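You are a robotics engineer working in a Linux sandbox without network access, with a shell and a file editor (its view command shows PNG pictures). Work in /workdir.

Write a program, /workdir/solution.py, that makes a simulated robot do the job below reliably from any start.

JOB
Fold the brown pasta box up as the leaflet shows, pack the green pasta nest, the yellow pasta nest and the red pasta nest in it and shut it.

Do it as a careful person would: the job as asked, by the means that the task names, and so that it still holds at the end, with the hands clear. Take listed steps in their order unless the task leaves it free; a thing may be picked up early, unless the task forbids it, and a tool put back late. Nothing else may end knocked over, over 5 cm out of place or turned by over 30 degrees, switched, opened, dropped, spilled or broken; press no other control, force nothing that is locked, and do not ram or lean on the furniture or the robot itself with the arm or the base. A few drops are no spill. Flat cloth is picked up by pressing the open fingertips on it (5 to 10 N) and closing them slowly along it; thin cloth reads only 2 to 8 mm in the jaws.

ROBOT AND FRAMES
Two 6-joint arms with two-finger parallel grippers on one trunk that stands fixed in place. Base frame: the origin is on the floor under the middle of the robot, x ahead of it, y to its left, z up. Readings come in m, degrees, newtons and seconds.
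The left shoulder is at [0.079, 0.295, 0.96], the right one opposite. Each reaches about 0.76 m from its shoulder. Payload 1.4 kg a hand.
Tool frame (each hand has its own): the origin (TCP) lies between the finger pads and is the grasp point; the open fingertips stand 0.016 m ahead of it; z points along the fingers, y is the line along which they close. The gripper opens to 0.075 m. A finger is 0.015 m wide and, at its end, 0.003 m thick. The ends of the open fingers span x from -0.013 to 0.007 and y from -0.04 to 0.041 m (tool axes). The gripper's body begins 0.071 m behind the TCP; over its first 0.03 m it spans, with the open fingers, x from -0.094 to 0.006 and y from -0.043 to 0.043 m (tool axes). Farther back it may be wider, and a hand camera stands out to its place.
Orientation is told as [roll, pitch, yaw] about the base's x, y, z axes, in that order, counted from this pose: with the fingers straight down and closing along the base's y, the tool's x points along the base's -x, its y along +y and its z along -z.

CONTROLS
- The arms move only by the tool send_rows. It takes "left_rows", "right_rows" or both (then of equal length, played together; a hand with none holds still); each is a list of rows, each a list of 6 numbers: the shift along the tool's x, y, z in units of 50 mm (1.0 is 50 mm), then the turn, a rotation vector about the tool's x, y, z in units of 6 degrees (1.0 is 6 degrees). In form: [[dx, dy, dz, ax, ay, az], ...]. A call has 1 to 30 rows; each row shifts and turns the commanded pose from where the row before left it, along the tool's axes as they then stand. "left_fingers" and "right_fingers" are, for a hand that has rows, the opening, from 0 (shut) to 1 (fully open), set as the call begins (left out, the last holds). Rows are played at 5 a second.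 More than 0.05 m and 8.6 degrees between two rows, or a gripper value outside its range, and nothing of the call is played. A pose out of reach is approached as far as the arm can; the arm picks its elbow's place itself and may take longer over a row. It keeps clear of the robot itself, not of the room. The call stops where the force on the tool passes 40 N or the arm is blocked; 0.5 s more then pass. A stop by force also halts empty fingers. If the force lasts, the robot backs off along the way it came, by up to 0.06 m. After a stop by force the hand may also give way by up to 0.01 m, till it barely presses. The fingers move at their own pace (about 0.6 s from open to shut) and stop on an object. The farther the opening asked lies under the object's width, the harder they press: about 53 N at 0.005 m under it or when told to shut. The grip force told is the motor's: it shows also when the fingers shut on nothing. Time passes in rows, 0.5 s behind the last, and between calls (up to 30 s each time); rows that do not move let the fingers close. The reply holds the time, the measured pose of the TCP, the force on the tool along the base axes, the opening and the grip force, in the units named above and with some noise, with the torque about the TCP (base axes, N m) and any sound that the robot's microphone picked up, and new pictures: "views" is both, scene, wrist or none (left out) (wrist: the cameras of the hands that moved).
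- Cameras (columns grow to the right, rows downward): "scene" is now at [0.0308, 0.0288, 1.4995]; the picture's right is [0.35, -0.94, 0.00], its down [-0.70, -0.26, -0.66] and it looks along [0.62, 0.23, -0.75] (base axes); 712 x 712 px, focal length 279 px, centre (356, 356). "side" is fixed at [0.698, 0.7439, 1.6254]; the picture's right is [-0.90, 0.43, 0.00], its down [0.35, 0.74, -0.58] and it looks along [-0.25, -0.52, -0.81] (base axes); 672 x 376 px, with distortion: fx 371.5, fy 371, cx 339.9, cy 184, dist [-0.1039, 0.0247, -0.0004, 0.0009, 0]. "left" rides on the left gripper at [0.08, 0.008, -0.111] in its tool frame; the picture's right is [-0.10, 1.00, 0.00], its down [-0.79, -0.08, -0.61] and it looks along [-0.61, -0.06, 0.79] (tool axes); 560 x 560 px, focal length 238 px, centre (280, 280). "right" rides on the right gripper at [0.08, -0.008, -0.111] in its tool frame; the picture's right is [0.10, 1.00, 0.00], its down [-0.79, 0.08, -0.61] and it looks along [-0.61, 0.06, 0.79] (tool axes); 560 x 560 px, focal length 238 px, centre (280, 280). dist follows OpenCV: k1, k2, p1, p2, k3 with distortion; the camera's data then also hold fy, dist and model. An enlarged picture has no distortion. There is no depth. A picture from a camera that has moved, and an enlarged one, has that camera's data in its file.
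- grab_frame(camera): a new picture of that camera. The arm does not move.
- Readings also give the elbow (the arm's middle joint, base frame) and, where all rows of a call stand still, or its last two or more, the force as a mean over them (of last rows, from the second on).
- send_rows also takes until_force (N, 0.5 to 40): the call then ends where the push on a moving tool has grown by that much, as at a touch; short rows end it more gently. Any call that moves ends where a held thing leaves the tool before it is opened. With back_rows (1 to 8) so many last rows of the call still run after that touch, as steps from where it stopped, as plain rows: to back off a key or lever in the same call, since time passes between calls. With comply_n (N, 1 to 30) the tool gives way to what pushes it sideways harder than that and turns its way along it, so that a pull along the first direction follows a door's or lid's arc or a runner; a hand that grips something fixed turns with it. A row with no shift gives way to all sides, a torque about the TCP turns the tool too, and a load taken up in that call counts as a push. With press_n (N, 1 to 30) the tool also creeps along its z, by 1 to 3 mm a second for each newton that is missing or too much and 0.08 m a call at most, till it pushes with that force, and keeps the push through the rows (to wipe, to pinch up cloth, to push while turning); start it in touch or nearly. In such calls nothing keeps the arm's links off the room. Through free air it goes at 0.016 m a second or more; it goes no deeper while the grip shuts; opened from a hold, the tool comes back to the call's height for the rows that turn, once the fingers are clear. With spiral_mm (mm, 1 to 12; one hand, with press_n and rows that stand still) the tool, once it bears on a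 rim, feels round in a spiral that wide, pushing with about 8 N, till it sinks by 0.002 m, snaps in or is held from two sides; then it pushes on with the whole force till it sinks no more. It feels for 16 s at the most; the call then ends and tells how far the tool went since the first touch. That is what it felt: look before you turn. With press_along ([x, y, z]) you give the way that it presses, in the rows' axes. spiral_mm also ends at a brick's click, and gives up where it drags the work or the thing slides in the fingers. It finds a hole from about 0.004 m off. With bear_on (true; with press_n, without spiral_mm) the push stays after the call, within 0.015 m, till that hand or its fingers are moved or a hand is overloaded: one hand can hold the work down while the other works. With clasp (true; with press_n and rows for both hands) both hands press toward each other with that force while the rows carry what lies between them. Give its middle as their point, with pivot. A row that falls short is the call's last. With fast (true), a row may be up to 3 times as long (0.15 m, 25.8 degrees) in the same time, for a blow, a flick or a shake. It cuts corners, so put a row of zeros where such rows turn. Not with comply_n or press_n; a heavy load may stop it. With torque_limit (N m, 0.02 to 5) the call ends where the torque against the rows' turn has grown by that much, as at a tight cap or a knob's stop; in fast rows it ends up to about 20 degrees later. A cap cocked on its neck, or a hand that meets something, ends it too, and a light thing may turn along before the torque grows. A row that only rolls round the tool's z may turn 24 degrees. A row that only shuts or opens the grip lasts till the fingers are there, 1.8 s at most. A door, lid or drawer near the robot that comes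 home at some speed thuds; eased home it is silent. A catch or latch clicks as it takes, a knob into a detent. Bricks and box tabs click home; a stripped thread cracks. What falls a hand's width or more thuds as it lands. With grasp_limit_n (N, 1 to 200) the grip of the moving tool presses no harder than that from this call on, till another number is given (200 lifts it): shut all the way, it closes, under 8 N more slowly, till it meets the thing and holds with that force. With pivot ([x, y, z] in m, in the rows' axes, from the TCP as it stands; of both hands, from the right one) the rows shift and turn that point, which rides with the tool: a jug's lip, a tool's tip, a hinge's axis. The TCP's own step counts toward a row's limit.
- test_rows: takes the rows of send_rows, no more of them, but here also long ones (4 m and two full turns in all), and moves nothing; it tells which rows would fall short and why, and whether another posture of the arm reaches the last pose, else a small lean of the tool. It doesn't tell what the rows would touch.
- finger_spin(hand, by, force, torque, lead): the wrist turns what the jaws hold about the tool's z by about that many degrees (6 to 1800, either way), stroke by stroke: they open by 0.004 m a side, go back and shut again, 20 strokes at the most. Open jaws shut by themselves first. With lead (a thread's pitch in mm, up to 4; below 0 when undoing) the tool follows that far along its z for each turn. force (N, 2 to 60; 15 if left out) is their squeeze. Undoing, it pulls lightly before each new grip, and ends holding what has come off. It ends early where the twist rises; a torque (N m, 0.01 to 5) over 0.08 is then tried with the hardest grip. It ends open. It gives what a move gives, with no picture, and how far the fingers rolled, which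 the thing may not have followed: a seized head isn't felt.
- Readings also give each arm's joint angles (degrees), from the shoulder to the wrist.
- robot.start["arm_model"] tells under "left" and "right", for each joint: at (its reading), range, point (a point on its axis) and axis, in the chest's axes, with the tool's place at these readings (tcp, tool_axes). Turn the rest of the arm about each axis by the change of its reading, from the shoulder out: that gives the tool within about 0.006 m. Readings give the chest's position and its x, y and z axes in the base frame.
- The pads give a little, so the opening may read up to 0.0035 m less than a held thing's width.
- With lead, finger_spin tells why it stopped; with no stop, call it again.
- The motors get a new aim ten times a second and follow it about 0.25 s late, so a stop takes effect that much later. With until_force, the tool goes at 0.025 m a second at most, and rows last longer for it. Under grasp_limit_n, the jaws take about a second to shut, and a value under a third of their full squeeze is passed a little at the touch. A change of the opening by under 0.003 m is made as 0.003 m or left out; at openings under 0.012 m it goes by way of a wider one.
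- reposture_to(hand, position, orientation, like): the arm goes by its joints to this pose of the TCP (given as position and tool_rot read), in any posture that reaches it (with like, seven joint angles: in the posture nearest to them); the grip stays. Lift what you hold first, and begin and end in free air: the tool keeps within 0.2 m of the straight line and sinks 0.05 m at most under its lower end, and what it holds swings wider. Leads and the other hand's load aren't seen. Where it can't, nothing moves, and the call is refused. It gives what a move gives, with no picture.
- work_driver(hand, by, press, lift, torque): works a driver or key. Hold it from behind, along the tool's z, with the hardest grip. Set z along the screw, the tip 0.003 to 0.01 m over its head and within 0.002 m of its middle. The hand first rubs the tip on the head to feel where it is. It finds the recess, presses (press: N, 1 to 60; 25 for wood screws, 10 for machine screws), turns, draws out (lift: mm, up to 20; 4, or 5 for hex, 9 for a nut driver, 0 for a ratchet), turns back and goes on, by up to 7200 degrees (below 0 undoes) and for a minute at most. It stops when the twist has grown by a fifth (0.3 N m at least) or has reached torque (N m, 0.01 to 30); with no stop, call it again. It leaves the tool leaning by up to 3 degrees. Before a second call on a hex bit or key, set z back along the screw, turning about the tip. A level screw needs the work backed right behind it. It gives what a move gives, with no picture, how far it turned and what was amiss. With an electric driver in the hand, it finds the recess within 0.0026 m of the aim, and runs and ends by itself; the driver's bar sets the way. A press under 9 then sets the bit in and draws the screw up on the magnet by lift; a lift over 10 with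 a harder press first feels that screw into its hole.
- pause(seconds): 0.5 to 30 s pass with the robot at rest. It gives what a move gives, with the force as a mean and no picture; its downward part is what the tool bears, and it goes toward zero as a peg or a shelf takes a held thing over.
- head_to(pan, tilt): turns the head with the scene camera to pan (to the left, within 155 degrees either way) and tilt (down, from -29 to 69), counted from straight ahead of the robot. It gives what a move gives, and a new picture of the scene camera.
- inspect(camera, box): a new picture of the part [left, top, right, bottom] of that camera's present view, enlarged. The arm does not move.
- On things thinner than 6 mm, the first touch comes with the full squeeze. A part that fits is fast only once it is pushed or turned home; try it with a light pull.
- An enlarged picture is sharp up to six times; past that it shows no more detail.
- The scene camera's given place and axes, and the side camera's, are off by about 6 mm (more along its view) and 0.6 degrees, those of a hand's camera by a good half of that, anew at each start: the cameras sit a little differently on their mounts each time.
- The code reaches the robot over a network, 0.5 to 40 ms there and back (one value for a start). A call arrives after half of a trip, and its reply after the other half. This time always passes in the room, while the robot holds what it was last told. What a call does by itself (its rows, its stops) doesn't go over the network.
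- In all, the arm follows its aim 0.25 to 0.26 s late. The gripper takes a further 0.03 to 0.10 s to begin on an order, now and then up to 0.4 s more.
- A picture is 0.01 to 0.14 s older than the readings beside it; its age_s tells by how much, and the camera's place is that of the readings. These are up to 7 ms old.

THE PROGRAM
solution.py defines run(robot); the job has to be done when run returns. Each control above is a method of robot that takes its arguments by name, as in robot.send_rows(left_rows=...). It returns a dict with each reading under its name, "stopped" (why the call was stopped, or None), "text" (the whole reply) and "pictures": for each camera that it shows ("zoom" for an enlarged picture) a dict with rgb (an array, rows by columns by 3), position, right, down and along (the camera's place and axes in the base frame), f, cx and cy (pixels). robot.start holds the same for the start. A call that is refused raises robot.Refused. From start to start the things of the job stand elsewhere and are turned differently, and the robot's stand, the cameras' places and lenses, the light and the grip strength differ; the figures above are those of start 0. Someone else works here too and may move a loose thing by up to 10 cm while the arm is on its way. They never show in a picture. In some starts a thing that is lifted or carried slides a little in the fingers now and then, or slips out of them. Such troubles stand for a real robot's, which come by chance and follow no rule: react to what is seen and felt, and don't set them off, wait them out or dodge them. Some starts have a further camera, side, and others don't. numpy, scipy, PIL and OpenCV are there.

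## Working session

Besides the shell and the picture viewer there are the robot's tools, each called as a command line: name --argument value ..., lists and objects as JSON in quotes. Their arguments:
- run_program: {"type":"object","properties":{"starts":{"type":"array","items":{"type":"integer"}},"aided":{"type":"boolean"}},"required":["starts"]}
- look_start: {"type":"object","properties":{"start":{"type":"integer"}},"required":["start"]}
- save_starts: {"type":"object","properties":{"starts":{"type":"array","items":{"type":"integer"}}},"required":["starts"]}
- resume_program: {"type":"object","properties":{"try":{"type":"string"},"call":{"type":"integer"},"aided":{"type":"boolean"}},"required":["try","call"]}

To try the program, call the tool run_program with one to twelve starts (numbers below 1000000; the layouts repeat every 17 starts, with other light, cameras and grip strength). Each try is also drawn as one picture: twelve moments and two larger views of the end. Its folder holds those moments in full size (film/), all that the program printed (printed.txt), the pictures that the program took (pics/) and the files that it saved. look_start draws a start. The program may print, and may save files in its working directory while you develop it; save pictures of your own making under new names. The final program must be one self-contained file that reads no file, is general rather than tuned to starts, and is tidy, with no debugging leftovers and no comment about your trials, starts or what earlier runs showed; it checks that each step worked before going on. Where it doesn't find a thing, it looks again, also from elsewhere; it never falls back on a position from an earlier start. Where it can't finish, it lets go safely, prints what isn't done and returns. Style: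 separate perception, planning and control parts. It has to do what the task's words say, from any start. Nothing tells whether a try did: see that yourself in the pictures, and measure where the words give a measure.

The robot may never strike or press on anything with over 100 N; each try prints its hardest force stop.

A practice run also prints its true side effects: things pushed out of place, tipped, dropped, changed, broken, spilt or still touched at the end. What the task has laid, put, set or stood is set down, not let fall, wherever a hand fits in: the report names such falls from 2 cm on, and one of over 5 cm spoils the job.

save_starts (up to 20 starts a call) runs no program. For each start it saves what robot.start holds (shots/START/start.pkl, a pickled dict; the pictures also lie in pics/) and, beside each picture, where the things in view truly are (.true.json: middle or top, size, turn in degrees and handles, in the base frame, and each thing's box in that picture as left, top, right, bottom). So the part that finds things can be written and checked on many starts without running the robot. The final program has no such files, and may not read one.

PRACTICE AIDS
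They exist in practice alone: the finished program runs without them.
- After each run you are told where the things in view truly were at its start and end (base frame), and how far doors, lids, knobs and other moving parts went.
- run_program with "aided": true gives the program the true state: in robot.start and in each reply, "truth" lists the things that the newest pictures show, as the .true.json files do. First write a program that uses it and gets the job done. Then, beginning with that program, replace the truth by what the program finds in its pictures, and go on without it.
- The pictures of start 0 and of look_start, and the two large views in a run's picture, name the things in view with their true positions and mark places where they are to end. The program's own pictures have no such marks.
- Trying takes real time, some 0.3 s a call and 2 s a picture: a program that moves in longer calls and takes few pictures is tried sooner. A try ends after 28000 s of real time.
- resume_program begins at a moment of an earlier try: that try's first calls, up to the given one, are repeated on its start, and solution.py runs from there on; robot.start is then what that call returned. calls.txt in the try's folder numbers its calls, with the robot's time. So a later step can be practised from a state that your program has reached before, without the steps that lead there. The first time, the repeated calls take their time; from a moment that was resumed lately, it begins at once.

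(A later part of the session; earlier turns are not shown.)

```bash
cd /workdir; cat src/b_shapes.py src/c_arm.py
```

```text
# ======================================================================================
# Model of the box
# ======================================================================================
# The box's frame has its origin under the middle of the base, +y toward the lid and +z up.

CARD = 2.6
WALL = 48.0
NEST_RADIUS, NEST_HEIGHT, BOARD = 27.0, 24.0, 9.0


class Block:
    """A convex outline (anticlockwise), drawn out from one height to another, at a pose."""

    def __init__(self, frame, outline, low, high):
        self.frame, self.outline, self.low, self.high = frame, np.array(outline, float), low, high
        along = unit(np.roll(self.outline, -1, 0) - self.outline)
        self.normals = along[:, ::-1] * [1, -1]

    def distance(self, points):
        local = (points - self.frame[:3, 3]) @ self.frame[:3, :3]
        across = (local[..., :2] @ self.normals.T - dot(self.outline, self.normals)).max(-1)
        upward = np.maximum(self.low - local[..., 2], local[..., 2] - self.high)
        return np.hypot(np.maximum(across, 0), np.maximum(upward, 0)) + np.minimum(np.maximum(across, upward), 0)

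    def hides(self, eye, points):
        """Which of the points the block hides from the eye."""
        eye = place(inverse(self.frame), eye)
        rays = place(inverse(self.frame), points) - eye
        normals = np.vstack([np.c_[self.normals, np.zeros(len(self.normals))], Z, -Z])
        room = np.r_[dot(self.outline, self.normals), self.high, -self.low] - normals @ eye
        rate = rays @ normals.T
        share = room / np.where(np.abs(rate) < 1e-9, 1e-9, rate)
        enter = np.where(rate < 0, share, 0).max(1)
        return np.maximum(enter, 0) < np.minimum(np.where(rate >= 0, share, 1).min(1), 1)


def rectangle(left, right, near, far):
    return [(left, near), (right, near), (right, far), (left, far)]


class Panel:
    """A panel of the flat blank: what it hangs on, its crease, the way it sticks out and its outline."""

    def __init__(self, parent, crease, outward, outline):
        self.parent, self.outline = parent, np.array(outline, float)
        self.crease, self.outward = np.array([*crease, CARD / 2]), np.array([*outward, 0.0])
        self.axis = np.cross(self.outward, Z)
        self.length = ((self.outline - crease) @ outward).max()
        self.rim = np.vstack([np.linspace((*a, 0), (*b, 0), int(np.linalg.norm(b - a) / 40) + 1, endpoint=False)
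                              for a, b in zip(self.outline, np.roll(self.outline, -1, 0))])

    def mirrored(self):
        flip = np.array([-1, 1])
        return Panel(self.parent.replace('right', 'left'), self.crease[:2] * flip, self.outward[:2] * flip,
                     self.outline[::-1] * flip)


def _panels():
    right = {
        'right side': Panel('base', (91.5, 0), (1, 0), rectangle(91.5, 139.5, -73.6, 73.6)),
        'right front ear': Panel('right side', (116, -73.2), (0, -1), [
            (94.5, -73.2), (94.5, -133.5), (127.5, -133.5), (137.5, -113.5), (137.5, -73.2)]),
        'right back ear': Panel('right side', (116, 73.2), (0, 1), [
            (94.5, 73.2), (137.5, 73.2), (137.5, 109.6), (127.5, 129.6), (94.5, 129.6)]),
        'right wing': Panel('lid', (87, 211), (1, 0), [
            (87, 131.5), (97, 136), (103, 140), (115, 156), (126.3, 176), (126.3, 247.5), (87, 262)])}
    return {
        'base': Panel(None, (0, 0), (0, 1), rectangle(-91.5, 91.5, -76.5, 76.5)),
        'front wall': Panel('base', (0, -76.5), (0, -1), rectangle(-92.3, 92.3, -124.5, -76.5)),
        'wall top': Panel('front wall', (0, -124.5), (0, -1), rectangle(-88.3, 88.3, -131.1, -124.5)),
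        'inner wall': Panel('wall top', (0, -131.1), (0, -1), [(-85.6, -178), (85.6, -178), (88.3, -131.1), (-88.3, -131.1)]),
        'back wall': Panel('base', (0, 76.5), (0, 1), rectangle(-91.5, 91.5, 76.5, 124.7)),
        'lid': Panel('back wall', (0, 124.7), (0, 1), rectangle(-87, 87, 124.7, 267.7)),
        'flap': Panel('lid', (0, 267.7), (0, 1), [(-81.4, 267.7), (81.4, 267.7), (69.7, 308.5), (-69.7, 308.5)]),
        **right, **{name.replace('right', 'left'): panel.mirrored() for name, panel in right.items()}}


PANELS = _panels()


class Box:
    """Where the box is, how far each of its creases is folded, and where on its base which nests stand."""

    def __init__(self, frame, angles=None, nests=None):
        self.frame, self.nests = frame, nests or {}
        self.angles = {name: 0.0 for name in PANELS} | (angles or {})

    def folded(self, angles):
        return Box(self.frame, self.angles | angles, self.nests)

    def at(self, frame):
        return Box(frame, self.angles, self.nests)

    def holding(self, nests):
        return Box(self.frame, self.angles, nests)

    def panel(self, name):
        """What carries a panel's points from the flat blank to their place in the room."""
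        panel = PANELS[name]
        if panel.parent is None:
            return self.frame
        return self.panel(panel.parent) @ swing(panel.crease, panel.axis, self.angles[name])

    def blocks(self):
        return ({name: Block(self.panel(name), panel.outline, 0, CARD) for name, panel in PANELS.items()}
                | {colour: nest_block(place(self.frame, (*spot, CARD))) for colour, spot in self.nests.items()})

    def rim(self, names=PANELS):
        """Points along the edges of the panels."""
        return np.vstack([place(self.panel(name), PANELS[name].rim) for name in names])


def nest_block(foot):
    angles = np.arange(0, 360, 45)
    return Block(pose(foot), (NEST_RADIUS + 2) * np.c_[cosd(angles), sind(angles)], 0, NEST_HEIGHT)


# ======================================================================================
# Shape of the robot
# ======================================================================================

PLATFORM = Block(np.eye(4), rectangle(-72, 160, -415, 415), 820, 900)
TIP = 16.0
FULL_GAP = 75.0


def _balls(first, last, count, radius):
    return np.c_[np.linspace(first, last, count), np.full(count, radius)]


def _finger():
    """Balls (x, y, z, radius) that fill a finger whose pad lies at y = 0."""
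    rows = []
    for z in (14.7, 11, 7, 2, -4, -10, -17, -24, -32, -40, -48):
        radius = np.interp(z, [-45, -8, 16], [11, 2.8, 1.25])
        back = np.interp(z, [-42, -34, -22, 7, 16], [-94, -65, -45, -13, -4])
        count = int((6 - back - 2 * radius) / max(5, 1.6 * radius)) + 2
        rows.append(_balls((back + radius, radius, z), (6 - radius, radius, z), count, radius))
    return np.vstack(rows)


FINGER = _finger()
PALM = np.vstack([_balls((x, -29, -70), (x, 29, -70), 4, 15) for x in np.linspace(-80, -8, 5)]
                 + [_balls((-44, 0, -105), (-44, 0, -150), 3, 34), _balls((0, 0, -115), (60, 0, -115), 5, 9),
                    [(82, 0, -113, 16)]])


def hand_balls(gap):
    """Balls that fill the gripper, in the tool's frame."""
    finger = FINGER + [0, gap / 2, 0, 0]
    return np.vstack([finger, finger * [1, -1, 1, 1], PALM])


def rough_hand(gap):
    """A few balls round the gripper, in the tool's frame."""
    half = np.array([(0, 2, 8, 9), (-9, 3, -8, 15), (-17, 6, -32, 23), (-58, 9, -48, 24)]) + [0, gap / 2, 0, 0]
    half = np.vstack([half, (-70, 20, -70, 30), (-18, 20, -70, 30)])
    return np.vstack([half, half * [1, -1, 1, 1], (-44, 0, -108, 35), (-44, 0, -145, 35), (15, 0, -115, 14), (45, 0, -115, 14),
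                      (82, 0, -113, 22)])


def carry(frames, balls):
    centres = place(frames, balls[:, :3])
    return np.concatenate([centres, np.broadcast_to(balls[:, 3:], centres.shape[:-1] + (1,))], -1)


def clearance(balls, blocks):
    """The least distance from the balls (..., n, 4) to any of the blocks."""
    return np.min([(block.distance(balls[..., :3]) - balls[..., 3]).min(-1) for block in blocks], 0)


def apart(a, b):
    """The least distance from the balls a (..., n, 4) to the balls b (k, 4)."""
    distances = cdist(a[..., :3].reshape(-1, 3), b[:, :3]) - b[:, 3]
    return (distances.min(1).reshape(a.shape[:-1]) - a[..., 3]).min(-1)


# ======================================================================================
# Model of an arm
# ======================================================================================

class Chain:
    """The six joints of an arm, as the robot describes them."""

    USED = [0, 1, 3, 4, 5, 6]

    def __init__(self, start, hand):
        model = start['arm_model'][hand]
        chest = np.array(start['chest position']) * 1000
        self.home = np.radians(model['at'])[self.USED]
        self.low, self.high = np.radians(model['range'])[self.USED].T
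        self.points = np.array(model['point'])[self.USED] * 1000 + chest
        self.axes = unit(np.array(model['axis'])[self.USED])
        self.tool = pose(np.array(model['tcp']) * 1000 + chest, nearest_rotation(np.array(model['tool_axes']).T))
        self.wrist = self.points[5] + self.axes[5] * dot(self.points[4] - self.points[5], self.axes[5])

    def links(self, q):
        """How each link has moved from its home pose: (..., 6, 4, 4)."""
        moved, out = np.eye(4), []
        for i in range(6):
            moved = moved @ swing(self.points[i], self.axes[i], np.degrees(q[..., i] - self.home[i]))
            out.append(moved)
        return np.stack(out, -3)

    def forward(self, q):
        return self.links(q)[..., 5, :, :] @ self.tool

    def joints(self, q):
        """A point on each joint's axis, and that axis."""
        links = self.links(q)
        return rotate(links[..., :3, :3], self.points) + links[..., :3, 3], rotate(links[..., :3, :3], self.axes)

    def balls(self, q):
        """Balls that fill the upper arm, the forearm and the wrist."""
        p, links = self.points, self.links(q)
        outward = unit(p[4] - self.wrist)
        parts = {1: _balls(p[1] + 90 * unit(p[2] - p[1]), p[2], 4, 55), 2: _balls(p[2] + 45 * Z, p[3], 7, 44),
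                 3: np.vstack([_balls(p[3], p[3] + 30 * outward, 2, 42), _balls(self.wrist, self.wrist + 64 * outward, 3, 41)])}
        return np.concatenate([carry(links[..., link, :, :], balls) for link, balls in parts.items()], -2)

    def torques(self, q, point, force):
        """The joint torques (N m) that make the tool push with a force at a point."""
        points, axes = self.joints(q)
        return dot(axes, np.cross(point[..., None, :] - points, np.asarray(force)[..., None, :])) / 1000

    def solve(self, tool):
        """Joint angles for tool poses. Beyond reach the elbow comes out past straight."""
        p, a = self.points, self.axes
        moved = tool @ inverse(self.tool)
        normal = a[1]
        wrist = place(moved, self.wrist) - p[0]
        outward = np.cross(normal, Z)
        d0 = angle_about(a[0], outward * np.sign(outward @ (self.wrist - p[0])), wrist)
        back = turn(a[0], -np.degrees(d0))
        wrist, rest = rotate(back, wrist) + p[0], back @ moved[..., :3, :3]
        aim = rotate(rest, a[5])
        d4 = (np.arcsin(np.clip(aim @ normal, -1, 1)) - np.arcsin(a[5] @ normal)) * np.sign(np.cross(a[4], a[5]) @ normal)
        tilt = turn(a[4], np.degrees(d4))
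        pitch = angle_about(normal, rotate(tilt, a[5]), aim)
        lean = turn(normal, np.degrees(pitch))
        d5 = angle_about(a[5], a[4], rotate(np.swapaxes(lean @ tilt, -1, -2) @ rest, a[4]))
        span = wrist - rotate(lean, self.wrist - p[3]) - p[1]
        upper, fore = p[2] - p[1], p[3] - p[2]
        cosine = (dot(span, span) - upper @ upper - fore @ fore) / (2 * np.sqrt((upper @ upper) * (fore @ fore)))
        bend = np.arccos(np.clip(cosine, -1, 1)) - np.clip(3 * (cosine - 1), 0, 1)
        bent = angle_about(normal, upper, fore)
        d2 = np.sign(bent) * bend - bent
        d1 = angle_about(normal, upper + rotate(turn(normal, np.degrees(d2)), fore), span)
        q = self.home + np.stack([d0, d1, d2, pitch - d1 - d2, d4, d5], -1)
        middle = (self.low + self.high) / 2
        return (q - middle + np.pi) % (2 * np.pi) - np.pi + middle

    def margin(self, q):
        """Degrees left to the nearest joint's end, or to a stretched elbow."""
        low = np.maximum(self.low, np.radians([-180, -180, 20, -180, -180, -180]))
        return np.degrees(np.minimum(q - low, self.high - q).min(-1))


class Arm:
    """An arm with what is known of how its true pose differs from its readings."""

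    STIFFNESS = np.array([310, 300, 300, 20, 18, 12.0])
    REST = np.radians([-50, -30, 108, 74, 90, 0])
    WATCH = np.radians([-32, -14, 101, 74, 48, -80])
    FRICTION = np.array([1.0, 1.5, 1.5, 0.12, 0.1, 0.1])
    GIVE = np.array([1.5, 1.1, 1.0, 7.5, 5.4, 10.0]) / 1000

    def __init__(self, start, hand):
        self.hand = hand
        self.chain = Chain(start, hand)
        self.offsets, self.shift, self.mount = np.zeros(6), np.zeros(3), np.zeros(6)
        self.camera = inverse(self.read_pose(start)) @ camera_pose(start['pictures'][hand])
        self.camera[:3, 3] = 80, 7.5 if hand == 'left' else -7.5, -111

    def read_pose(self, reply):
        rotation = Rotation.from_euler('xyz', reply[self.hand + '_tool_rot'], degrees=True).as_matrix()
        return pose(np.array(reply[self.hand + '_position']) * 1000, rotation * [-1, 1, -1])

    def read_joints(self, reply):
        return self.chain.solve(self.read_pose(reply))

    def sag(self, q):
        """How far the hand's weight bends the joints beyond what the motors read."""
        return self.GIVE * self.chain.torques(q, place(self.chain.forward(q), (-40, 0, -110)), (0, 0, -9.0))

    def true_joints(self, q, aim=None):
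        """The joints' true angles at readings q, with the motors aiming at aim."""
        torque = 0 if aim is None else self.STIFFNESS * (aim - q)
        return q + self.offsets + self.sag(q) - self.GIVE * torque

    def tool(self, q):
        return pose(self.shift) @ self.chain.forward(q)

    def solve(self, tool):
        return self.chain.solve(pose(-self.shift) @ tool)

    def eye(self, readings, aim):
        """The true pose of the hand's camera."""
        return self.tool(self.true_joints(readings, aim)) @ self.camera @ twist(self.mount)

    def outline(self, q, gap):
        """Balls round the arm and its hand."""
        return self.told_outline(q, gap) + [*self.shift, 0]

    def told_outline(self, aims, gap):
        """Balls round the arm where the robot takes it to be, as it keeps the arms clear of each other."""
        return np.concatenate([self.chain.balls(aims), carry(self.chain.forward(aims), rough_hand(gap))], -2)

    def aim(self, q, force=(0, 0, 0), spot=(0, 0, 0)):
        """What to tell the motors, so that the joints truly stand at q while the tool's spot pushes with the force."""
        tool = self.chain.forward(q)
        torque = self.chain.torques(q, tool[..., :3, 3] + rotate(tool[..., :3, :3], spot), force)
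        return q - self.offsets - self.sag(q) + torque * (1 / self.STIFFNESS + self.GIVE)

    def push(self, q, aim, spot):
        """The force with which the tool's spot pushes, as the motors' lag shows it."""
        levers = self.chain.torques(q, place(self.chain.forward(q), spot), np.eye(3)).T
        return np.linalg.lstsq(levers / self.FRICTION[:, None], self.STIFFNESS * (aim - q) / self.FRICTION, rcond=None)[0]


def camera_pose(picture):
    return pose(np.array(picture['position']) * 1000, nearest_rotation(np.c_[picture['right'], picture['down'], picture['along']]))
```

```bash
cd /workdir; cat dev/harness.py; cat mk.sh v.sh; cat dev/dall.sh; ls runs | tail -20
```

```text
# ---------------------------------------------------------------- development harness
import pickle,time,traceback,os
np.set_printoptions(precision=1, suppress=True, linewidth=170)
_log=open('log.txt','w')
def log(*a): print(*a,file=_log,flush=True)
SHORT={'left side':'L','right side':'R','left front ear':'lf','right front ear':'rf','left back ear':'lb','right back ear':'rb','front wall':'F','wall top':'T','inner wall':'I','back wall':'B','lid':'D','flap':'P','left wing':'lw','right wing':'rw'}
TRUE={'lid flap':'flap','left lid wing':'left wing','right lid wing':'right wing'}
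def yaw(f): return np.degrees(np.arctan2(f[1,0],f[0,0]))
def fmt(v,k=0): return ','.join(f'{x:.{k}f}' for x in v)
def show(a): return ' '.join(f'{k}={a[n]:.0f}' for n,k in SHORT.items() if abs(a.get(n,0))>0.5)
class Dev:
    truth=False; fresh=[]; calls=0; angles={}; frame=None; tilt=0; nests={}; map=np.eye(4); looks=[]; job=None; step=0; t=0; spots={}; said=''; trace=[]; tag=None
class Proxy:
    def __init__(s,robot): s.last=''; s.r=robot; s.start=robot.start; s.Refused=robot.Refused; s.note(robot.start)
    def note(s,r):
        Dev.t=r.get('t',Dev.t)
        if 'truth' in r: Dev.fresh=Dev.fresh*(s.last=='inspect')+[TRUE.get(t['name'][16:],t['name'][16:]) for t in r['truth']]
        for t in r.get('truth',[]):
            n=t['name'][16:]; n=TRUE.get(n,n)
            if t['name']=='brown pasta box': Dev.frame=pose([t['centre'][0]*1000,t['centre'][1]*1000,750],turn(Z,t['yaw'])); Dev.tilt=t['tilt']
            elif t['name'].startswith('brown pasta box') and n in PANELS: Dev.angles[n]=t['now']
            elif t['name'].endswith('pasta nest'): Dev.nests[t['name'].split()[0]]=np.r_[np.array(t['centre'])*1000-12*Z,t['tilt']]
    def __getattr__(s,name):
        def call(**k):
            Dev.calls+=1; r=getattr(s.r,name)(**k); s.note(r); s.last=name
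            for l in r['text'].split('\n'):
                if 'heard' in l or 'out of reach' in l: log('   !!',l[:120])
            if r.get('stopped'): log('   STOP',Dev.calls,str(r['stopped'])[:90])
            return r
        return call
def true_box(box): return box if Dev.frame is None else Box(Dev.map@Dev.frame,dict(Dev.angles),box.nests)
def wrap(cls,name):
    def deco(f):
        old=getattr(cls,name); setattr(cls,name,lambda s,*a,**k:f(s,lambda:old(s,*a,**k),*a,**k))
    return deco
@wrap(Rig,'play')
def _(s,old,paths,pace=STEADY,gaps=None,**k):
    ok=old()
    if pace<FAST and s.box is not None:
        b=true_box(s.box); out=[]
        for h in paths:
            spot=Dev.spots.get(h,TIP*Z); out.append(f"{h[0]} {fmt(place(inverse(b.frame)@s.tool(h),spot))} F{fmt(b.frame[:3,:3].T@s.push(h,spot))} R{np.linalg.norm(s.reply[h+'_contact_force']):.0f}"+(f" g{s.gap(h):.0f}" if s.gap(h)>1.5 else ''))
        Dev.trace.append(dict(call=Dev.calls,tag=Dev.tag,frame=b.frame,angles=dict(Dev.angles),**{h:(s.read(h),s.aims[h],s.reply[h+'_contact_force'],s.reply[h+'_torque'],Dev.spots.get(h)) for h in paths}))
        now=show(Dev.angles).split()+([f'@{fmt(b.frame[:2,3])},{yaw(b.frame):.0f}']+[f'tilt{Dev.tilt}']*(Dev.tilt>0) if Dev.frame is not None else [])
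        log('     .',Dev.calls,' | '.join(out),'||',' '.join(x for x in now if x not in Dev.said)); Dev.said=now
    return ok
for _n in ('_lift','_hoist','_push','_roll','_squeeze','_lay','_lug','_carry','_slide','_shut'):
    @wrap(Hands,_n)
    def _(s,old,k,*a,**kw):
        Dev.spots[k.hand]=k.spot; log('    ',k.manner); return old()
@wrap(Hands,'perform')
def _(s,old,plan,**k):
    for k in plan[::-1]: Dev.spots[k.hand]=k.spot
    d=lambda k:f"{k.manner}:{k.hand[0]}{k.cost:.1f} z({fmt((s.box.frame[:3,:3].T@k.tools[0,:3,2])*100)})x({fmt((s.box.frame[:3,:3].T@k.tools[0,:3,0])*10)})"
    log('  PLAN',' '.join(map(d,plan)),*([fmt(plan[0].boxes[-1].frame[:2,3]),round(yaw(plan[0].boxes[-1].frame))] if plan[0].manner in('lug','slide') else []))
    try: return old()
    except Mishap as e: log('  MISHAP',e); raise
@wrap(Rig,'resync')
def _(s,old):
    a=set(s.astray); lag=lambda:[fmt(np.degrees(s.read(h)-s.aims[h]),1) for h in sorted(a)]; b=lag(); t=Dev.t; old()
    if a: log('  resync',b,'>',lag(),s.astray,f'{Dev.t-t:.1f}s')
@wrap(Hands,'withdraw')
def _(s,old): log('  withdraw'); old()
def record(kind,view,*a): Dev.looks.append((kind,Dev.calls-2*(kind=='box'),view.frame,view.f,view.centre,np.packbits(view.open),*a))
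@wrap(Eyes,'zoom')
def _(s,old,*a): Dev.view=old(); return Dev.view
@wrap(Eyes,'from_hand')
def _(s,old,*a): Dev.view=old(); return Dev.view
@wrap(Eyes,'watch')
def _(s,old,hand,box):
    v=old(); raw=s.rig.arms[hand].eye(s.rig.read(hand),s.rig.aims[hand]); d=place(v.frame@inverse(raw),box.frame[:3,3])-box.frame[:3,3]
    Dev.side.append((hand,Dev.calls,raw,v.f,v.centre,np.packbits(v.open))); Dev.note+=f' {hand[0]}{np.linalg.norm(d):.0f}/{agreement(v,box)[0]:.2f}'; return v
@wrap(Eyes,'find_box')
def _(s,old,box,worked,usual):
    t=time.process_time(); Dev.side=[]; Dev.note=''
    try: found,q=old()
    except Trouble:
        if not Dev.truth: raise
        found,q=box,0.3; log('  LOST')
    tb=true_box(found); stale={n:found.angles[n] for n in SHORT if n not in Dev.fresh}; tb=tb.folded(stale); pack=lambda b:(b.frame,b.angles,b.nests); record('box',Dev.view,pack(box),worked,pack(tb),pack(found),Dev.side[-2:])
    e=inverse(tb.frame)@found.frame; bad={n:found.angles[n]-tb.angles[n] for n in SHORT if abs(found.angles[n]-tb.angles[n])>2.5}
    log(f'  LOOK #{Dev.calls} t={Dev.t:.0f} q={q:.2f}{Dev.note} @{fmt(found.frame[:2,3])},{yaw(found.frame):.0f} err {fmt(e[:2,3],1)},{yaw(e):.1f} [{show(bad)}] cpu {time.process_time()-t:.0f}:',show(tb.angles),*(['stale',*map(SHORT.get,stale)] if 0<len(stale)<14 else []))
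    if Dev.truth=='big':
        fix={n:tb.angles[n] for n,v in bad.items() if abs(v)>15 and n not in FRONT[1:]}; far=np.linalg.norm(e[:2,3])>5 or abs(yaw(e))>3
        if fix or far: log('  REPAIR',show(fix),far); found=tb if far or 'front wall' in fix else found.folded(fix)
    elif Dev.truth: found=tb if np.linalg.norm(e[:2,3])>4 or abs(yaw(e))>2 else tb.at(found.frame)
    return found,q
@wrap(Job,'check_box')
def _(s,old):
    try: old()
    finally: log(f'    check {agreement(Dev.view,s.box)[0]:.2f}/{s.quality:.2f}')
@wrap(Eyes,'find_lid')
def _(s,old,hand,box):
    f=old(); v=Dev.view; tb=true_box(box); pack=lambda b:(b.frame,b.angles,b.nests); record('lid',v,pack(box),pack(tb),pack(f))
    e=lambda b:fmt(place(inverse(box.frame),flap_edge(b))[1:]); log(f'    lid plan {e(box)} seen {e(f)} true {e(tb)} q={agreement(v,f,family("lid"))[0]:.2f}'); return f
@wrap(Job,'check_nest')
def _(s,old,colour,hand):
    try: d=old(); log('    nest off',d); return d
    finally: record('nest',Dev.view,colour,s.loose[colour],{c:place(Dev.map,p[:3]) for c,p in Dev.nests.items()})
@wrap(Job,'look_for_nests')
def _(s,old):
    if Dev.step==0 and Dev.frame is not None: Dev.map=s.box.frame@inverse(Dev.frame)
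    old(); all_=s.loose|{c:place(s.box.frame,(*p,CARD)) for c,p in s.box.nests.items()}
    log(f'  NESTS #{Dev.calls}',*[f"{c} {fmt(s.box.nests.get(c,p))}"+(f" err {fmt(p-place(Dev.map,Dev.nests[c][:3]))}"+(f" tilt{Dev.nests[c][3]}" if Dev.nests[c][3] else '') if c in Dev.nests else '')+';' for c,p in all_.items()])
    checkpoint(s)
@wrap(Job,'look')
def _(s,old,*a): old(); checkpoint(s)
def plain(b): return dict(vars(b))
def checkpoint(j):
    h=j.hands; os.makedirs('ck',exist_ok=True)
    pickle.dump(dict(step=Dev.step,map=Dev.map,arms={n:(a.offsets,a.shift,a.mount) for n,a in h.arms.items()},start=Dev.start,aims=h.aims,clicks=h.clicks,box=(h.box.frame,h.box.angles,h.box.nests),
        skews=j.eyes.skews,astray=h.astray,eyes=(j.eyes.error,{k:(v if k!='rgb' else np.zeros(v.shape[:2]+(0,),'u1')) for k,v in j.eyes.picture.items()}),table=(j.table.height,plain(j.table.top),[plain(b) for b in j.table.tall],[plain(b) for b in j.table.low]),
        job={k:v for k,v in vars(j).items() if k not in('hands','eyes','table')}),open(f'ck/{Dev.calls}.pkl','wb'))
    pickle.dump(Dev.looks,open('looks.pkl','wb'))
def make(cls,d): o=cls.__new__(cls); vars(o).update(d); return o
def restore(p,path):
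    c=pickle.load(open(path,'rb')); now=p.start; Dev.start=c['start']; p.start=Dev.start|{'pictures':{h:v|{'rgb':np.zeros((560,560,0),'u1')} for h,v in Dev.start['pictures'].items()}}; j=Job(p); h=j.hands; h.reply=now
    for n,a in h.arms.items(): a.offsets,a.shift,a.mount=c['arms'][n]
    h.aims,h.clicks,h.box=c['aims'],c['clicks'],Box(*c['box']); j.eyes.error,j.eyes.picture=c['eyes']; j.eyes.skews=c.get('skews',j.eyes.skews); h.astray=c.get('astray',set(HANDS)); vars(j).update(c['job'])
    t=c['table']; j.table=make(Table,dict(height=t[0],top=make(Block,t[1]),tall=[make(Block,b) for b in t[2]],low=[make(Block,b) for b in t[3]])); h.planner=Planner(h.arms,j.table); j.mind_nests()
    Dev.map,Dev.step,Dev.calls=c['map'],c['step'],int(os.path.basename(path)[:-4])
    if 'left_position' not in now: h.reply=p.pause(seconds=0.5)
    return j
def develop(robot,truth=True,resume=None,first=None,last=99,extra=None):
    Dev.truth=truth; p=Proxy(robot)
    if resume: j=restore(p,resume)
    else:
        Dev.start={k:v for k,v in robot.start.items() if k not in('pictures','truth')}|{'pictures':{h:{k:v for k,v in robot.start['pictures'][h].items() if k!='rgb'} for h in HANDS}}; j=Job(p); j.hands.astray=set(HANDS)
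    Dev.job=j
    try:
        for i,(name,step) in enumerate(j.steps()):
            if (Dev.step if first is None else first)<=i<=last:
                Dev.step=i; log(f'== {i} {name} t={Dev.t:.0f}'); step()
        if extra: extra(j)
        log('DONE',f't={Dev.t:.0f} cpu={time.process_time():.0f}')
    except (Trouble,Mishap) as e: log('TROUBLE',e); j.let_go()
    except Exception: log('CRASH',traceback.format_exc()[-900:])
    pickle.dump(Dev.trace,open('trace.pkl','wb'))
    pickle.dump(Dev.looks,open('looks.pkl','wb'))
#!/bin/bash
# usage: mk.sh 'arguments of develop'   |   mk.sh final
cd /workdir
if [ "$1" = final ]; then cat src/[a-y]_*.py > solution.py; else (cat src/[a-y]_*.py dev/harness.py ${2:+dev/$2}; echo "def run(robot): develop(robot,$1)") > solution.py; fi
python -m py_compile solution.py && wc -l solution.py
#!/bin/bash
# v.sh RUN : short view of a log
grep -v '^     \.' /workdir/runs/$1/log.txt | grep -v '^     [a-z]*$' | grep -v check | sed 's/ z([^ ]*//g; s/ err [^ ]*//; s/ cpu [0-9]*//' | cut -c1-${2:-130}
#!/bin/bash
# all layouts, dry, two at a time
cd /workdir; (python dev/dry.py 0 2 4 6 8 10 12 14 16 > /tmp/da.txt 2>&1 &  python dev/dry.py 1 3 5 7 9 11 13 15 > /tmp/db.txt 2>&1; wait); sort -n /tmp/da.txt /tmp/db.txt | cut -c1-200
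060_start3
060_start9
061_start0
062_start0
063_start0
063_start14
063_start3
063_start9
064_start11
064_start14
064_start17
064_start24
065_start14
065_start17
065_start19
065_start28
066_start18
066_start20
066_start21
066_start22
```

```bash
cd /workdir; awk '/== 7/,0' runs/066_start20/log.txt | cut -c1-150 | head -75
```

```text
== 7 the front wall t=657
  PLAN hold:l1.0 z(32,-56,-77)x(-9,-5,-0) nudge:r0.4 z(-0,-17,-98)x(-10,0,-0) push:r0.0 z(-0,28,-96)x(-10,0,0)
    check 0.40/0.40
     . 278 l -15,-91,5 F-2,4,-19 R20 || 
     nudge
     . 280 r -47,-188,-3 F-0,-0,-6 R5 || R=70
     . 281 r -50,-180,-3 F-0,8,-3 R13 || 
     . 282 r -50,-182,-3 F0,15,-6 R11 | l -14,-90,5 F-1,-8,-21 R24 || 
     . 283 r -49,-160,41 F-1,9,-4 R6 | l -14,-91,5 F-1,-4,-20 R23 || T=38 I=15
     . 284 r -50,-173,40 F0,-0,1 R9 | l -14,-91,5 F-1,3,-21 R21 || T=14 I=-1
     push
     . 286 r -1,-183,1 F0,1,-1 R6 | l -14,-91,5 F-1,3,-21 R21 || 
     . 287 r -1,-111,43 F-0,3,-1 R10 | l -14,-91,5 F-1,1,-21 R19 || T=96 I=11
     . 288 r -3,-178,16 F0,-0,2 R5 | l -15,-92,5 F-2,5,-20 R20 || T=47 I=1
     . 289 l -15,-90,17 F-0,2,0 R5 || 
  LOOK #294 t=696 q=0.40 l6/0.34 r4/0.34 @433,140,-0 err -0.3,-0.8,-0.1 [] cpu 3: L=76 R=70 lf=75 rf=73 lb=93 rb=93 T=48 stale rf F T I
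  PLAN lug:l0.0 z(0,-0,-100)x(0,10,0) 433,100 0
     lug
    check 0.40/0.40
     . 297 l -92,-3,0 F1,1,-5 R2 g44 || 
     . 298 l -91,-0,-1 F-0,0,-2 R4 g3 || L=89 T=46 @436,140,-0
     . 299 l -93,-1,-1 F-0,0,-2 R5 g3 || @435,103,-0
     . 300 l -93,-1,-0 F-0,0,-2 R3 g44 || L=76
     . 301 l -93,-2,39 F-0,-0,1 R3 g44 || 
  LOOK #305 t=716 q=0.41 l5/0.32 r5/0.36 @435,102,0 err -0.1,-0.7,0.3 [] cpu 2: L=76 R=68 lf=75 rf=73 lb=93 rb=93 T=48 stale R lf rf F T I
  PLAN hold:l0.6 z(-0,-64,-77)x(-10,0,-0) hoist:r0.8 z(71,26,-66)x(-7,3,-7)
    check 0.38/0.41
     . 308 l -2,66,2 F-0,1,-16 R17 || 
     hoist
     . 310 r 27,-131,15 F6,4,-8 R5 g70 | l -2,66,2 F-0,2,-16 R16 || 
     . 311 r 29,-131,15 F4,2,-5 R1 g2 || F=2 T=61 I=4
     . 312 r 26,-76,66 F2,3,-2 R12 g2 | l -2,66,3 F0,-0,-16 R15 || L=72 R=69 lf=84 rf=83 lb=92 F=75 T=49 B=3 @436,102,1 tilt3
     . 314 r 27,-103,52 F1,-0,-2 R6 g2 | l -1,66,2 F-1,2,-16 R15 || lf=75 rf=73 F=50 T=50 I=1 @435,102,1
     . 315 r 28,-102,53 F1,-0,-2 R1 g70 || F=40 T=47
     . 316 r 3,-95,76 F0,-1,-0 R3 g70 || 
     . 317 l 1,66,15 F0,2,0 R6 || 
  LOOK #321 t=752 q=0.40 l5/0.32 r5/0.07 @436,102,0 err 0.5,-0.0,-0.4 [L=3] cpu 3: L=72 R=66 lf=74 rf=73 lb=92 rb=93 F=39 T=48 stale R lf rf F T I
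  PLAN lug:l0.0 z(0,-0,-100)x(-0,10,0) 436,102 0
     lug
    check 0.38/0.40
     . 324 l -91,-2,-0 F0,1,-4 R3 g44 || 
     . 325 l -92,-1,-0 F-0,0,-3 R3 g2 || L=89 lf=85 F=37 @439,102,1
     . 326 l -92,-1,-0 F-0,0,-3 R4 g2 || 
     . 327 l -92,-1,-1 F-0,0,-3 R3 g44 || L=76 lf=75
     . 328 l -92,-2,38 F-0,-0,1 R2 g44 || 
  LOOK #332 t=770 q=0.40 l7/0.33 r4/0.29 @438,101,0 err -0.8,-1.0,-0.3 [] cpu 2: L=76 R=67 lf=75 rf=73 lb=92 rb=93 F=38 T=46 stale R lf rf F T I
  PLAN lug:l0.0 z(-0,-16,-99)x(-0,10,-2) 438,101 0
     lug
    check 0.38/0.40
     . 335 l 90,-11,1 F0,1,-2 R2 g44 || 
     . 336 l 91,-10,-1 F-0,0,-1 R7 g2 || L=75 R=90 rf=85 F=32 @436,101,1
     . 337 l 91,-9,-1 F-0,0,-1 R6 g2 || 
     . 338 l 91,-10,-1 F0,0,-1 R1 g44 || R=79 rf=73
     . 339 l 91,-6,35 F0,-0,2 R1 g44 || 
  LOOK #343 t=789 q=0.36 l5/0.30 r4/0.20 @436,101,0 err -0.5,-0.1,-0.4 [] cpu 2: L=75 R=77 lf=74 rf=73 lb=92 rb=93 F=40 T=48 stale R lf rf F T I
  PLAN hold:l0.0 z(-4,-8,-100)x(-10,-3,1) roll:r0.0 z(16,-0,-99)x(-10,0,-2)
    check 0.36/0.36
     . 346 l 1,98,3 F-1,0,-13 R18 || 
     roll
     . 348 r -3,-43,64 F-0,2,-4 R8 g62 | l 1,97,3 F-0,1,-13 R18 || F=19 T=77 I=5
     . 349 r -3,-45,51 F-0,3,-4 R11 g62 | l 1,97,3 F-0,1,-13 R17 || F=5 T=90 I=7
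     . 350 r -3,-46,47 F-0,4,-8 R10 g62 | l 1,97,3 F-0,1,-13 R16 || T=93 I=8
     . 351 r -1,-38,47 F-1,1,-11 R14 g62 | l 1,97,3 F-0,1,-13 R18 || T=104 I=10
     . 352 r -1,-20,39 F-0,-6,-6 R9 g61 | l 1,97,3 F-0,1,-14 R17 || lf=82 rf=82 T=128
     . 353 r -0,-15,35 F1,-7,-5 R12 g61 | l 1,97,3 F-0,1,-14 R17 || lf=86 rf=86 T=135
     . 354 r -4,-44,23 F-0,-1,-1 R1 g28 | l 1,97,3 F-0,1,-14 R16 || lf=75 rf=73 F=12 T=67
     . 355 r -6,-38,-0 F-0,1,-3 R8 g28 | l 1,97,3 F-0,1,-14 R17 || F=5
     . 356 r -4,-38,6 F0,-0,1 R6 | l 1,97,3 F-0,1,-14 R18 || F=12
     . 357 r -4,-38,6 F0,-0,1 R7 | l 1,97,3 F-0,1,-14 R17 || 
     . 358 r -7,-40,-0 F-1,1,-16 R22 | l 1,97,2 F-0,1,-13 R18 || 
     . 359 r -7,-38,1 F-0,-0,1 R2 | l 1,97,3 F-0,1,-14 R16 || 
     . 360 r -5,-35,4 F-0,-1,-0 R2 g44 || F=10
     . 361 r -7,-38,60 F0,-1,2 R3 g44 || F=12
     . 362 r -8,-39,62 F-0,-1,1 R7 || 
     . 363 r -9,-40,43 F-0,-0,-1 R1 || 
```

```bash
cd /workdir; awk '/== 7/,/== 8/' runs/066_start18/log.txt | cut -c1-150 | sed -n '15,70p'
```

```text
     . 213 r -48,-194,-1 F-0,0,-8 R10 || 
     . 214 r -48,-182,-0 F-0,8,-4 R9 || 
     . 215 r -49,-182,-0 F-0,15,-6 R15 | l -17,-87,-0 F2,-5,-13 R20 || 
     . 216 r -47,-167,37 F1,11,-0 R9 | l -18,-88,1 F2,2,-10 R22 || T=31 I=15
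     . 217 r -47,-177,44 F0,-0,-1 R8 | l -18,-86,1 F1,4,-17 R13 || T=10 I=-1
     push
     . 219 r -48,-187,2 F1,0,-0 R6 | l -18,-86,1 F1,4,-16 R14 || 
     . 220 r -49,-116,46 F0,4,-2 R6 | l -19,-89,1 F2,6,-12 R15 || T=94 I=11
     . 221 r -49,-186,21 F1,1,-2 R9 | l -17,-86,0 F1,3,-18 R14 || T=46 I=1
     . 222 l -17,-90,14 F2,15,14 R3 || @361,111,46
  LOOK #226 t=500 q=0.32 l5/0.38 r12/0.39 @361,111,46 err -0.3,-0.4,0.1 [] cpu 3: L=79 R=70 lf=77 rf=78 lb=94 rb=97 T=49 stale lf F T I
  PLAN hold:l0.6 z(-13,-47,-87)x(-8,-4,3) hoist:r0.1 z(31,36,-88)x(-10,1,-3)
    check 0.31/0.32
     . 229 l -2,69,0 F2,6,-8 R8 || 
     hoist
     . 231 r 11,-131,6 F1,1,-4 R8 g70 | l -2,69,0 F2,4,-10 R8 || @361,112,46
     . 232 r 12,-129,7 F1,0,-4 R2 g3 || T=61 I=6
     . 233 r 11,-86,58 F-2,5,-0 R8 g3 | l -4,69,1 F4,5,-5 R13 || L=76 lf=84 rf=82 F=70 T=54 I=1 B=1 tilt1
     . 235 r 13,-111,40 F1,1,1 R9 g3 | l -3,68,1 F3,4,-8 R13 || lf=78 rf=78 F=40 T=58 I=2 @360,112,46
     . 236 r 14,-110,40 F0,1,1 R2 g69 || F=38 T=46
     . 237 r 3,-104,72 F-0,-0,1 R10 g69 || 
     . 238 l -1,66,16 F0,-0,1 R3 || 
  LOOK #242 t=541 q=0.31 l6/0.28 r12/0.32 @360,112,46 err -0.0,-0.1,0.3 [] cpu 2: L=76 R=70 lf=78 rf=78 lb=94 rb=97 F=39 T=45 I=2 stale L lf F T
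  PLAN lug:l0.0 z(-0,0,-100)x(-0,10,0) 360,112 46
     lug
    check 0.31/0.31
     . 245 l 90,-1,-2 F0,0,-1 R2 g44 || 
     . 246 l 91,1,-3 F1,0,0 R5 g3 || R=89 lf=77 rf=84 F=34 I=1 @358,111,46
     . 247 l 91,1,-3 F1,0,0 R4 g3 || 
     . 248 l 92,1,-4 F0,0,1 R3 g44 || R=78 rf=78
     . 249 l 90,2,35 F-0,0,1 R3 g44 || 
  LOOK #253 t=558 q=0.32 l5/0.30 r14/0.35 @358,110,45 err -0.9,-0.6,-0.3 [] cpu 2: L=76 R=78 lf=78 rf=78 lb=94 rb=97 F=38 T=43 I=1 stale L lf F T
  PLAN hold:l0.0 z(-6,-6,-100)x(-10,0,1) roll:r0.2 z(31,-0,-95)x(-10,0,-3)
    check 0.32/0.32
     . 256 l -2,100,1 F2,1,-5 R9 || 
     roll
     . 258 r -2,-42,65 F2,2,-6 R6 g62 | l -2,100,1 F2,1,-5 R9 || L=78 R=79 lf=109 rf=106 F=84 T=72 I=6
     . 259 r -2,-35,57 F1,0,-8 R9 g62 | l -2,100,1 F2,1,-5 R9 || L=84 R=84 lf=122 rf=119 F=92 T=74 I=8
     . 260 r -2,-35,55 F1,0,-14 R19 g62 | l -2,100,0 F2,1,-5 R11 || L=85 R=85 lf=123 T=72 I=14
     . 261 r -2,-41,59 F0,0,-1 R6 g62 | l -2,100,0 F2,1,-4 R11 || L=83 R=83 lf=112 rf=110 F=87 T=76 I=7
     . 262 r -1,-36,57 F1,0,-9 R8 g62 | l -2,100,0 F2,1,-4 R11 || L=85 R=85 lf=117 rf=116 F=91 I=8
     . 263 r -2,-36,49 F-0,-0,-9 R11 g62 | l -2,100,0 F2,1,-4 R11 || L=90 R=90 lf=116 T=83 I=11
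     . 264 r -2,-35,49 F1,0,-15 R17 g62 | l -2,100,0 F2,1,-5 R10 || L=91 R=91 F=92 T=82 I=13
     . 265 r -2,-40,57 F0,-0,0 R1 g62 | l -2,100,0 F2,1,-4 R11 || L=86 R=86 lf=98 rf=99 F=88 T=78 I=7
     . 266 r -2,-38,52 F0,1,-5 R6 g62 | l -2,100,0 F2,1,-4 R11 || L=88 R=88 T=84 I=10
     . 267 r -2,-36,43 F-1,-0,-4 R6 g62 | l -2,100,0 F2,1,-4 R11 || L=91 R=91 F=90 T=92
     . 268 r -2,-37,40 F-1,-0,-7 R10 g62 | l -2,100,0 F2,1,-4 R11 || L=92 R=92 rf=98 F=91 T=93 I=17
     . 269 r -2,-40,36 F-1,0,-9 R11 g62 | l -2,100,0 F2,1,-4 R12 || L=90 lf=92 rf=97 T=92 I=26
     . 270 r -2,-43,28 F-0,0,-6 R8 g62 | l -2,100,0 F2,1,-4 R11 || R=90 lf=90 rf=92 T=98 I=30
   STOP 271 stopped in row 4 (right hand): the held thing left the tool; the commanded pose is now the
     . 271 r -2,-33,27 F0,0,0 R1 g28 | l -1,101,1 F0,0,0 R5 || rf=90 F=90 I=43 @358,110,46
     . 272 r -1,-33,26 F-0,-3,-4 R6 g28 | l -1,101,-0 F2,1,-4 R13 || I=45
     . 273 r -2,-32,3 F0,1,-5 R11 g28 | l -1,101,-0 F2,1,-4 R15 || T=97 I=59
     . 274 r -4,-40,5 F-1,0,5 R7 g8 | l -2,100,-0 F2,1,-4 R14 || L=88 R=88 T=71 I=109 B=1 @358,111,46 tilt1
     . 275 r -4,-42,5 F-1,0,4 R3 g9 | l -2,100,-0 F2,1,-4 R14 || 
     . 276 r -3,-43,3 F-2,4,-16 R25 g9 | l -2,100,-0 F2,1,-4 R14 || T=74 I=107
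```

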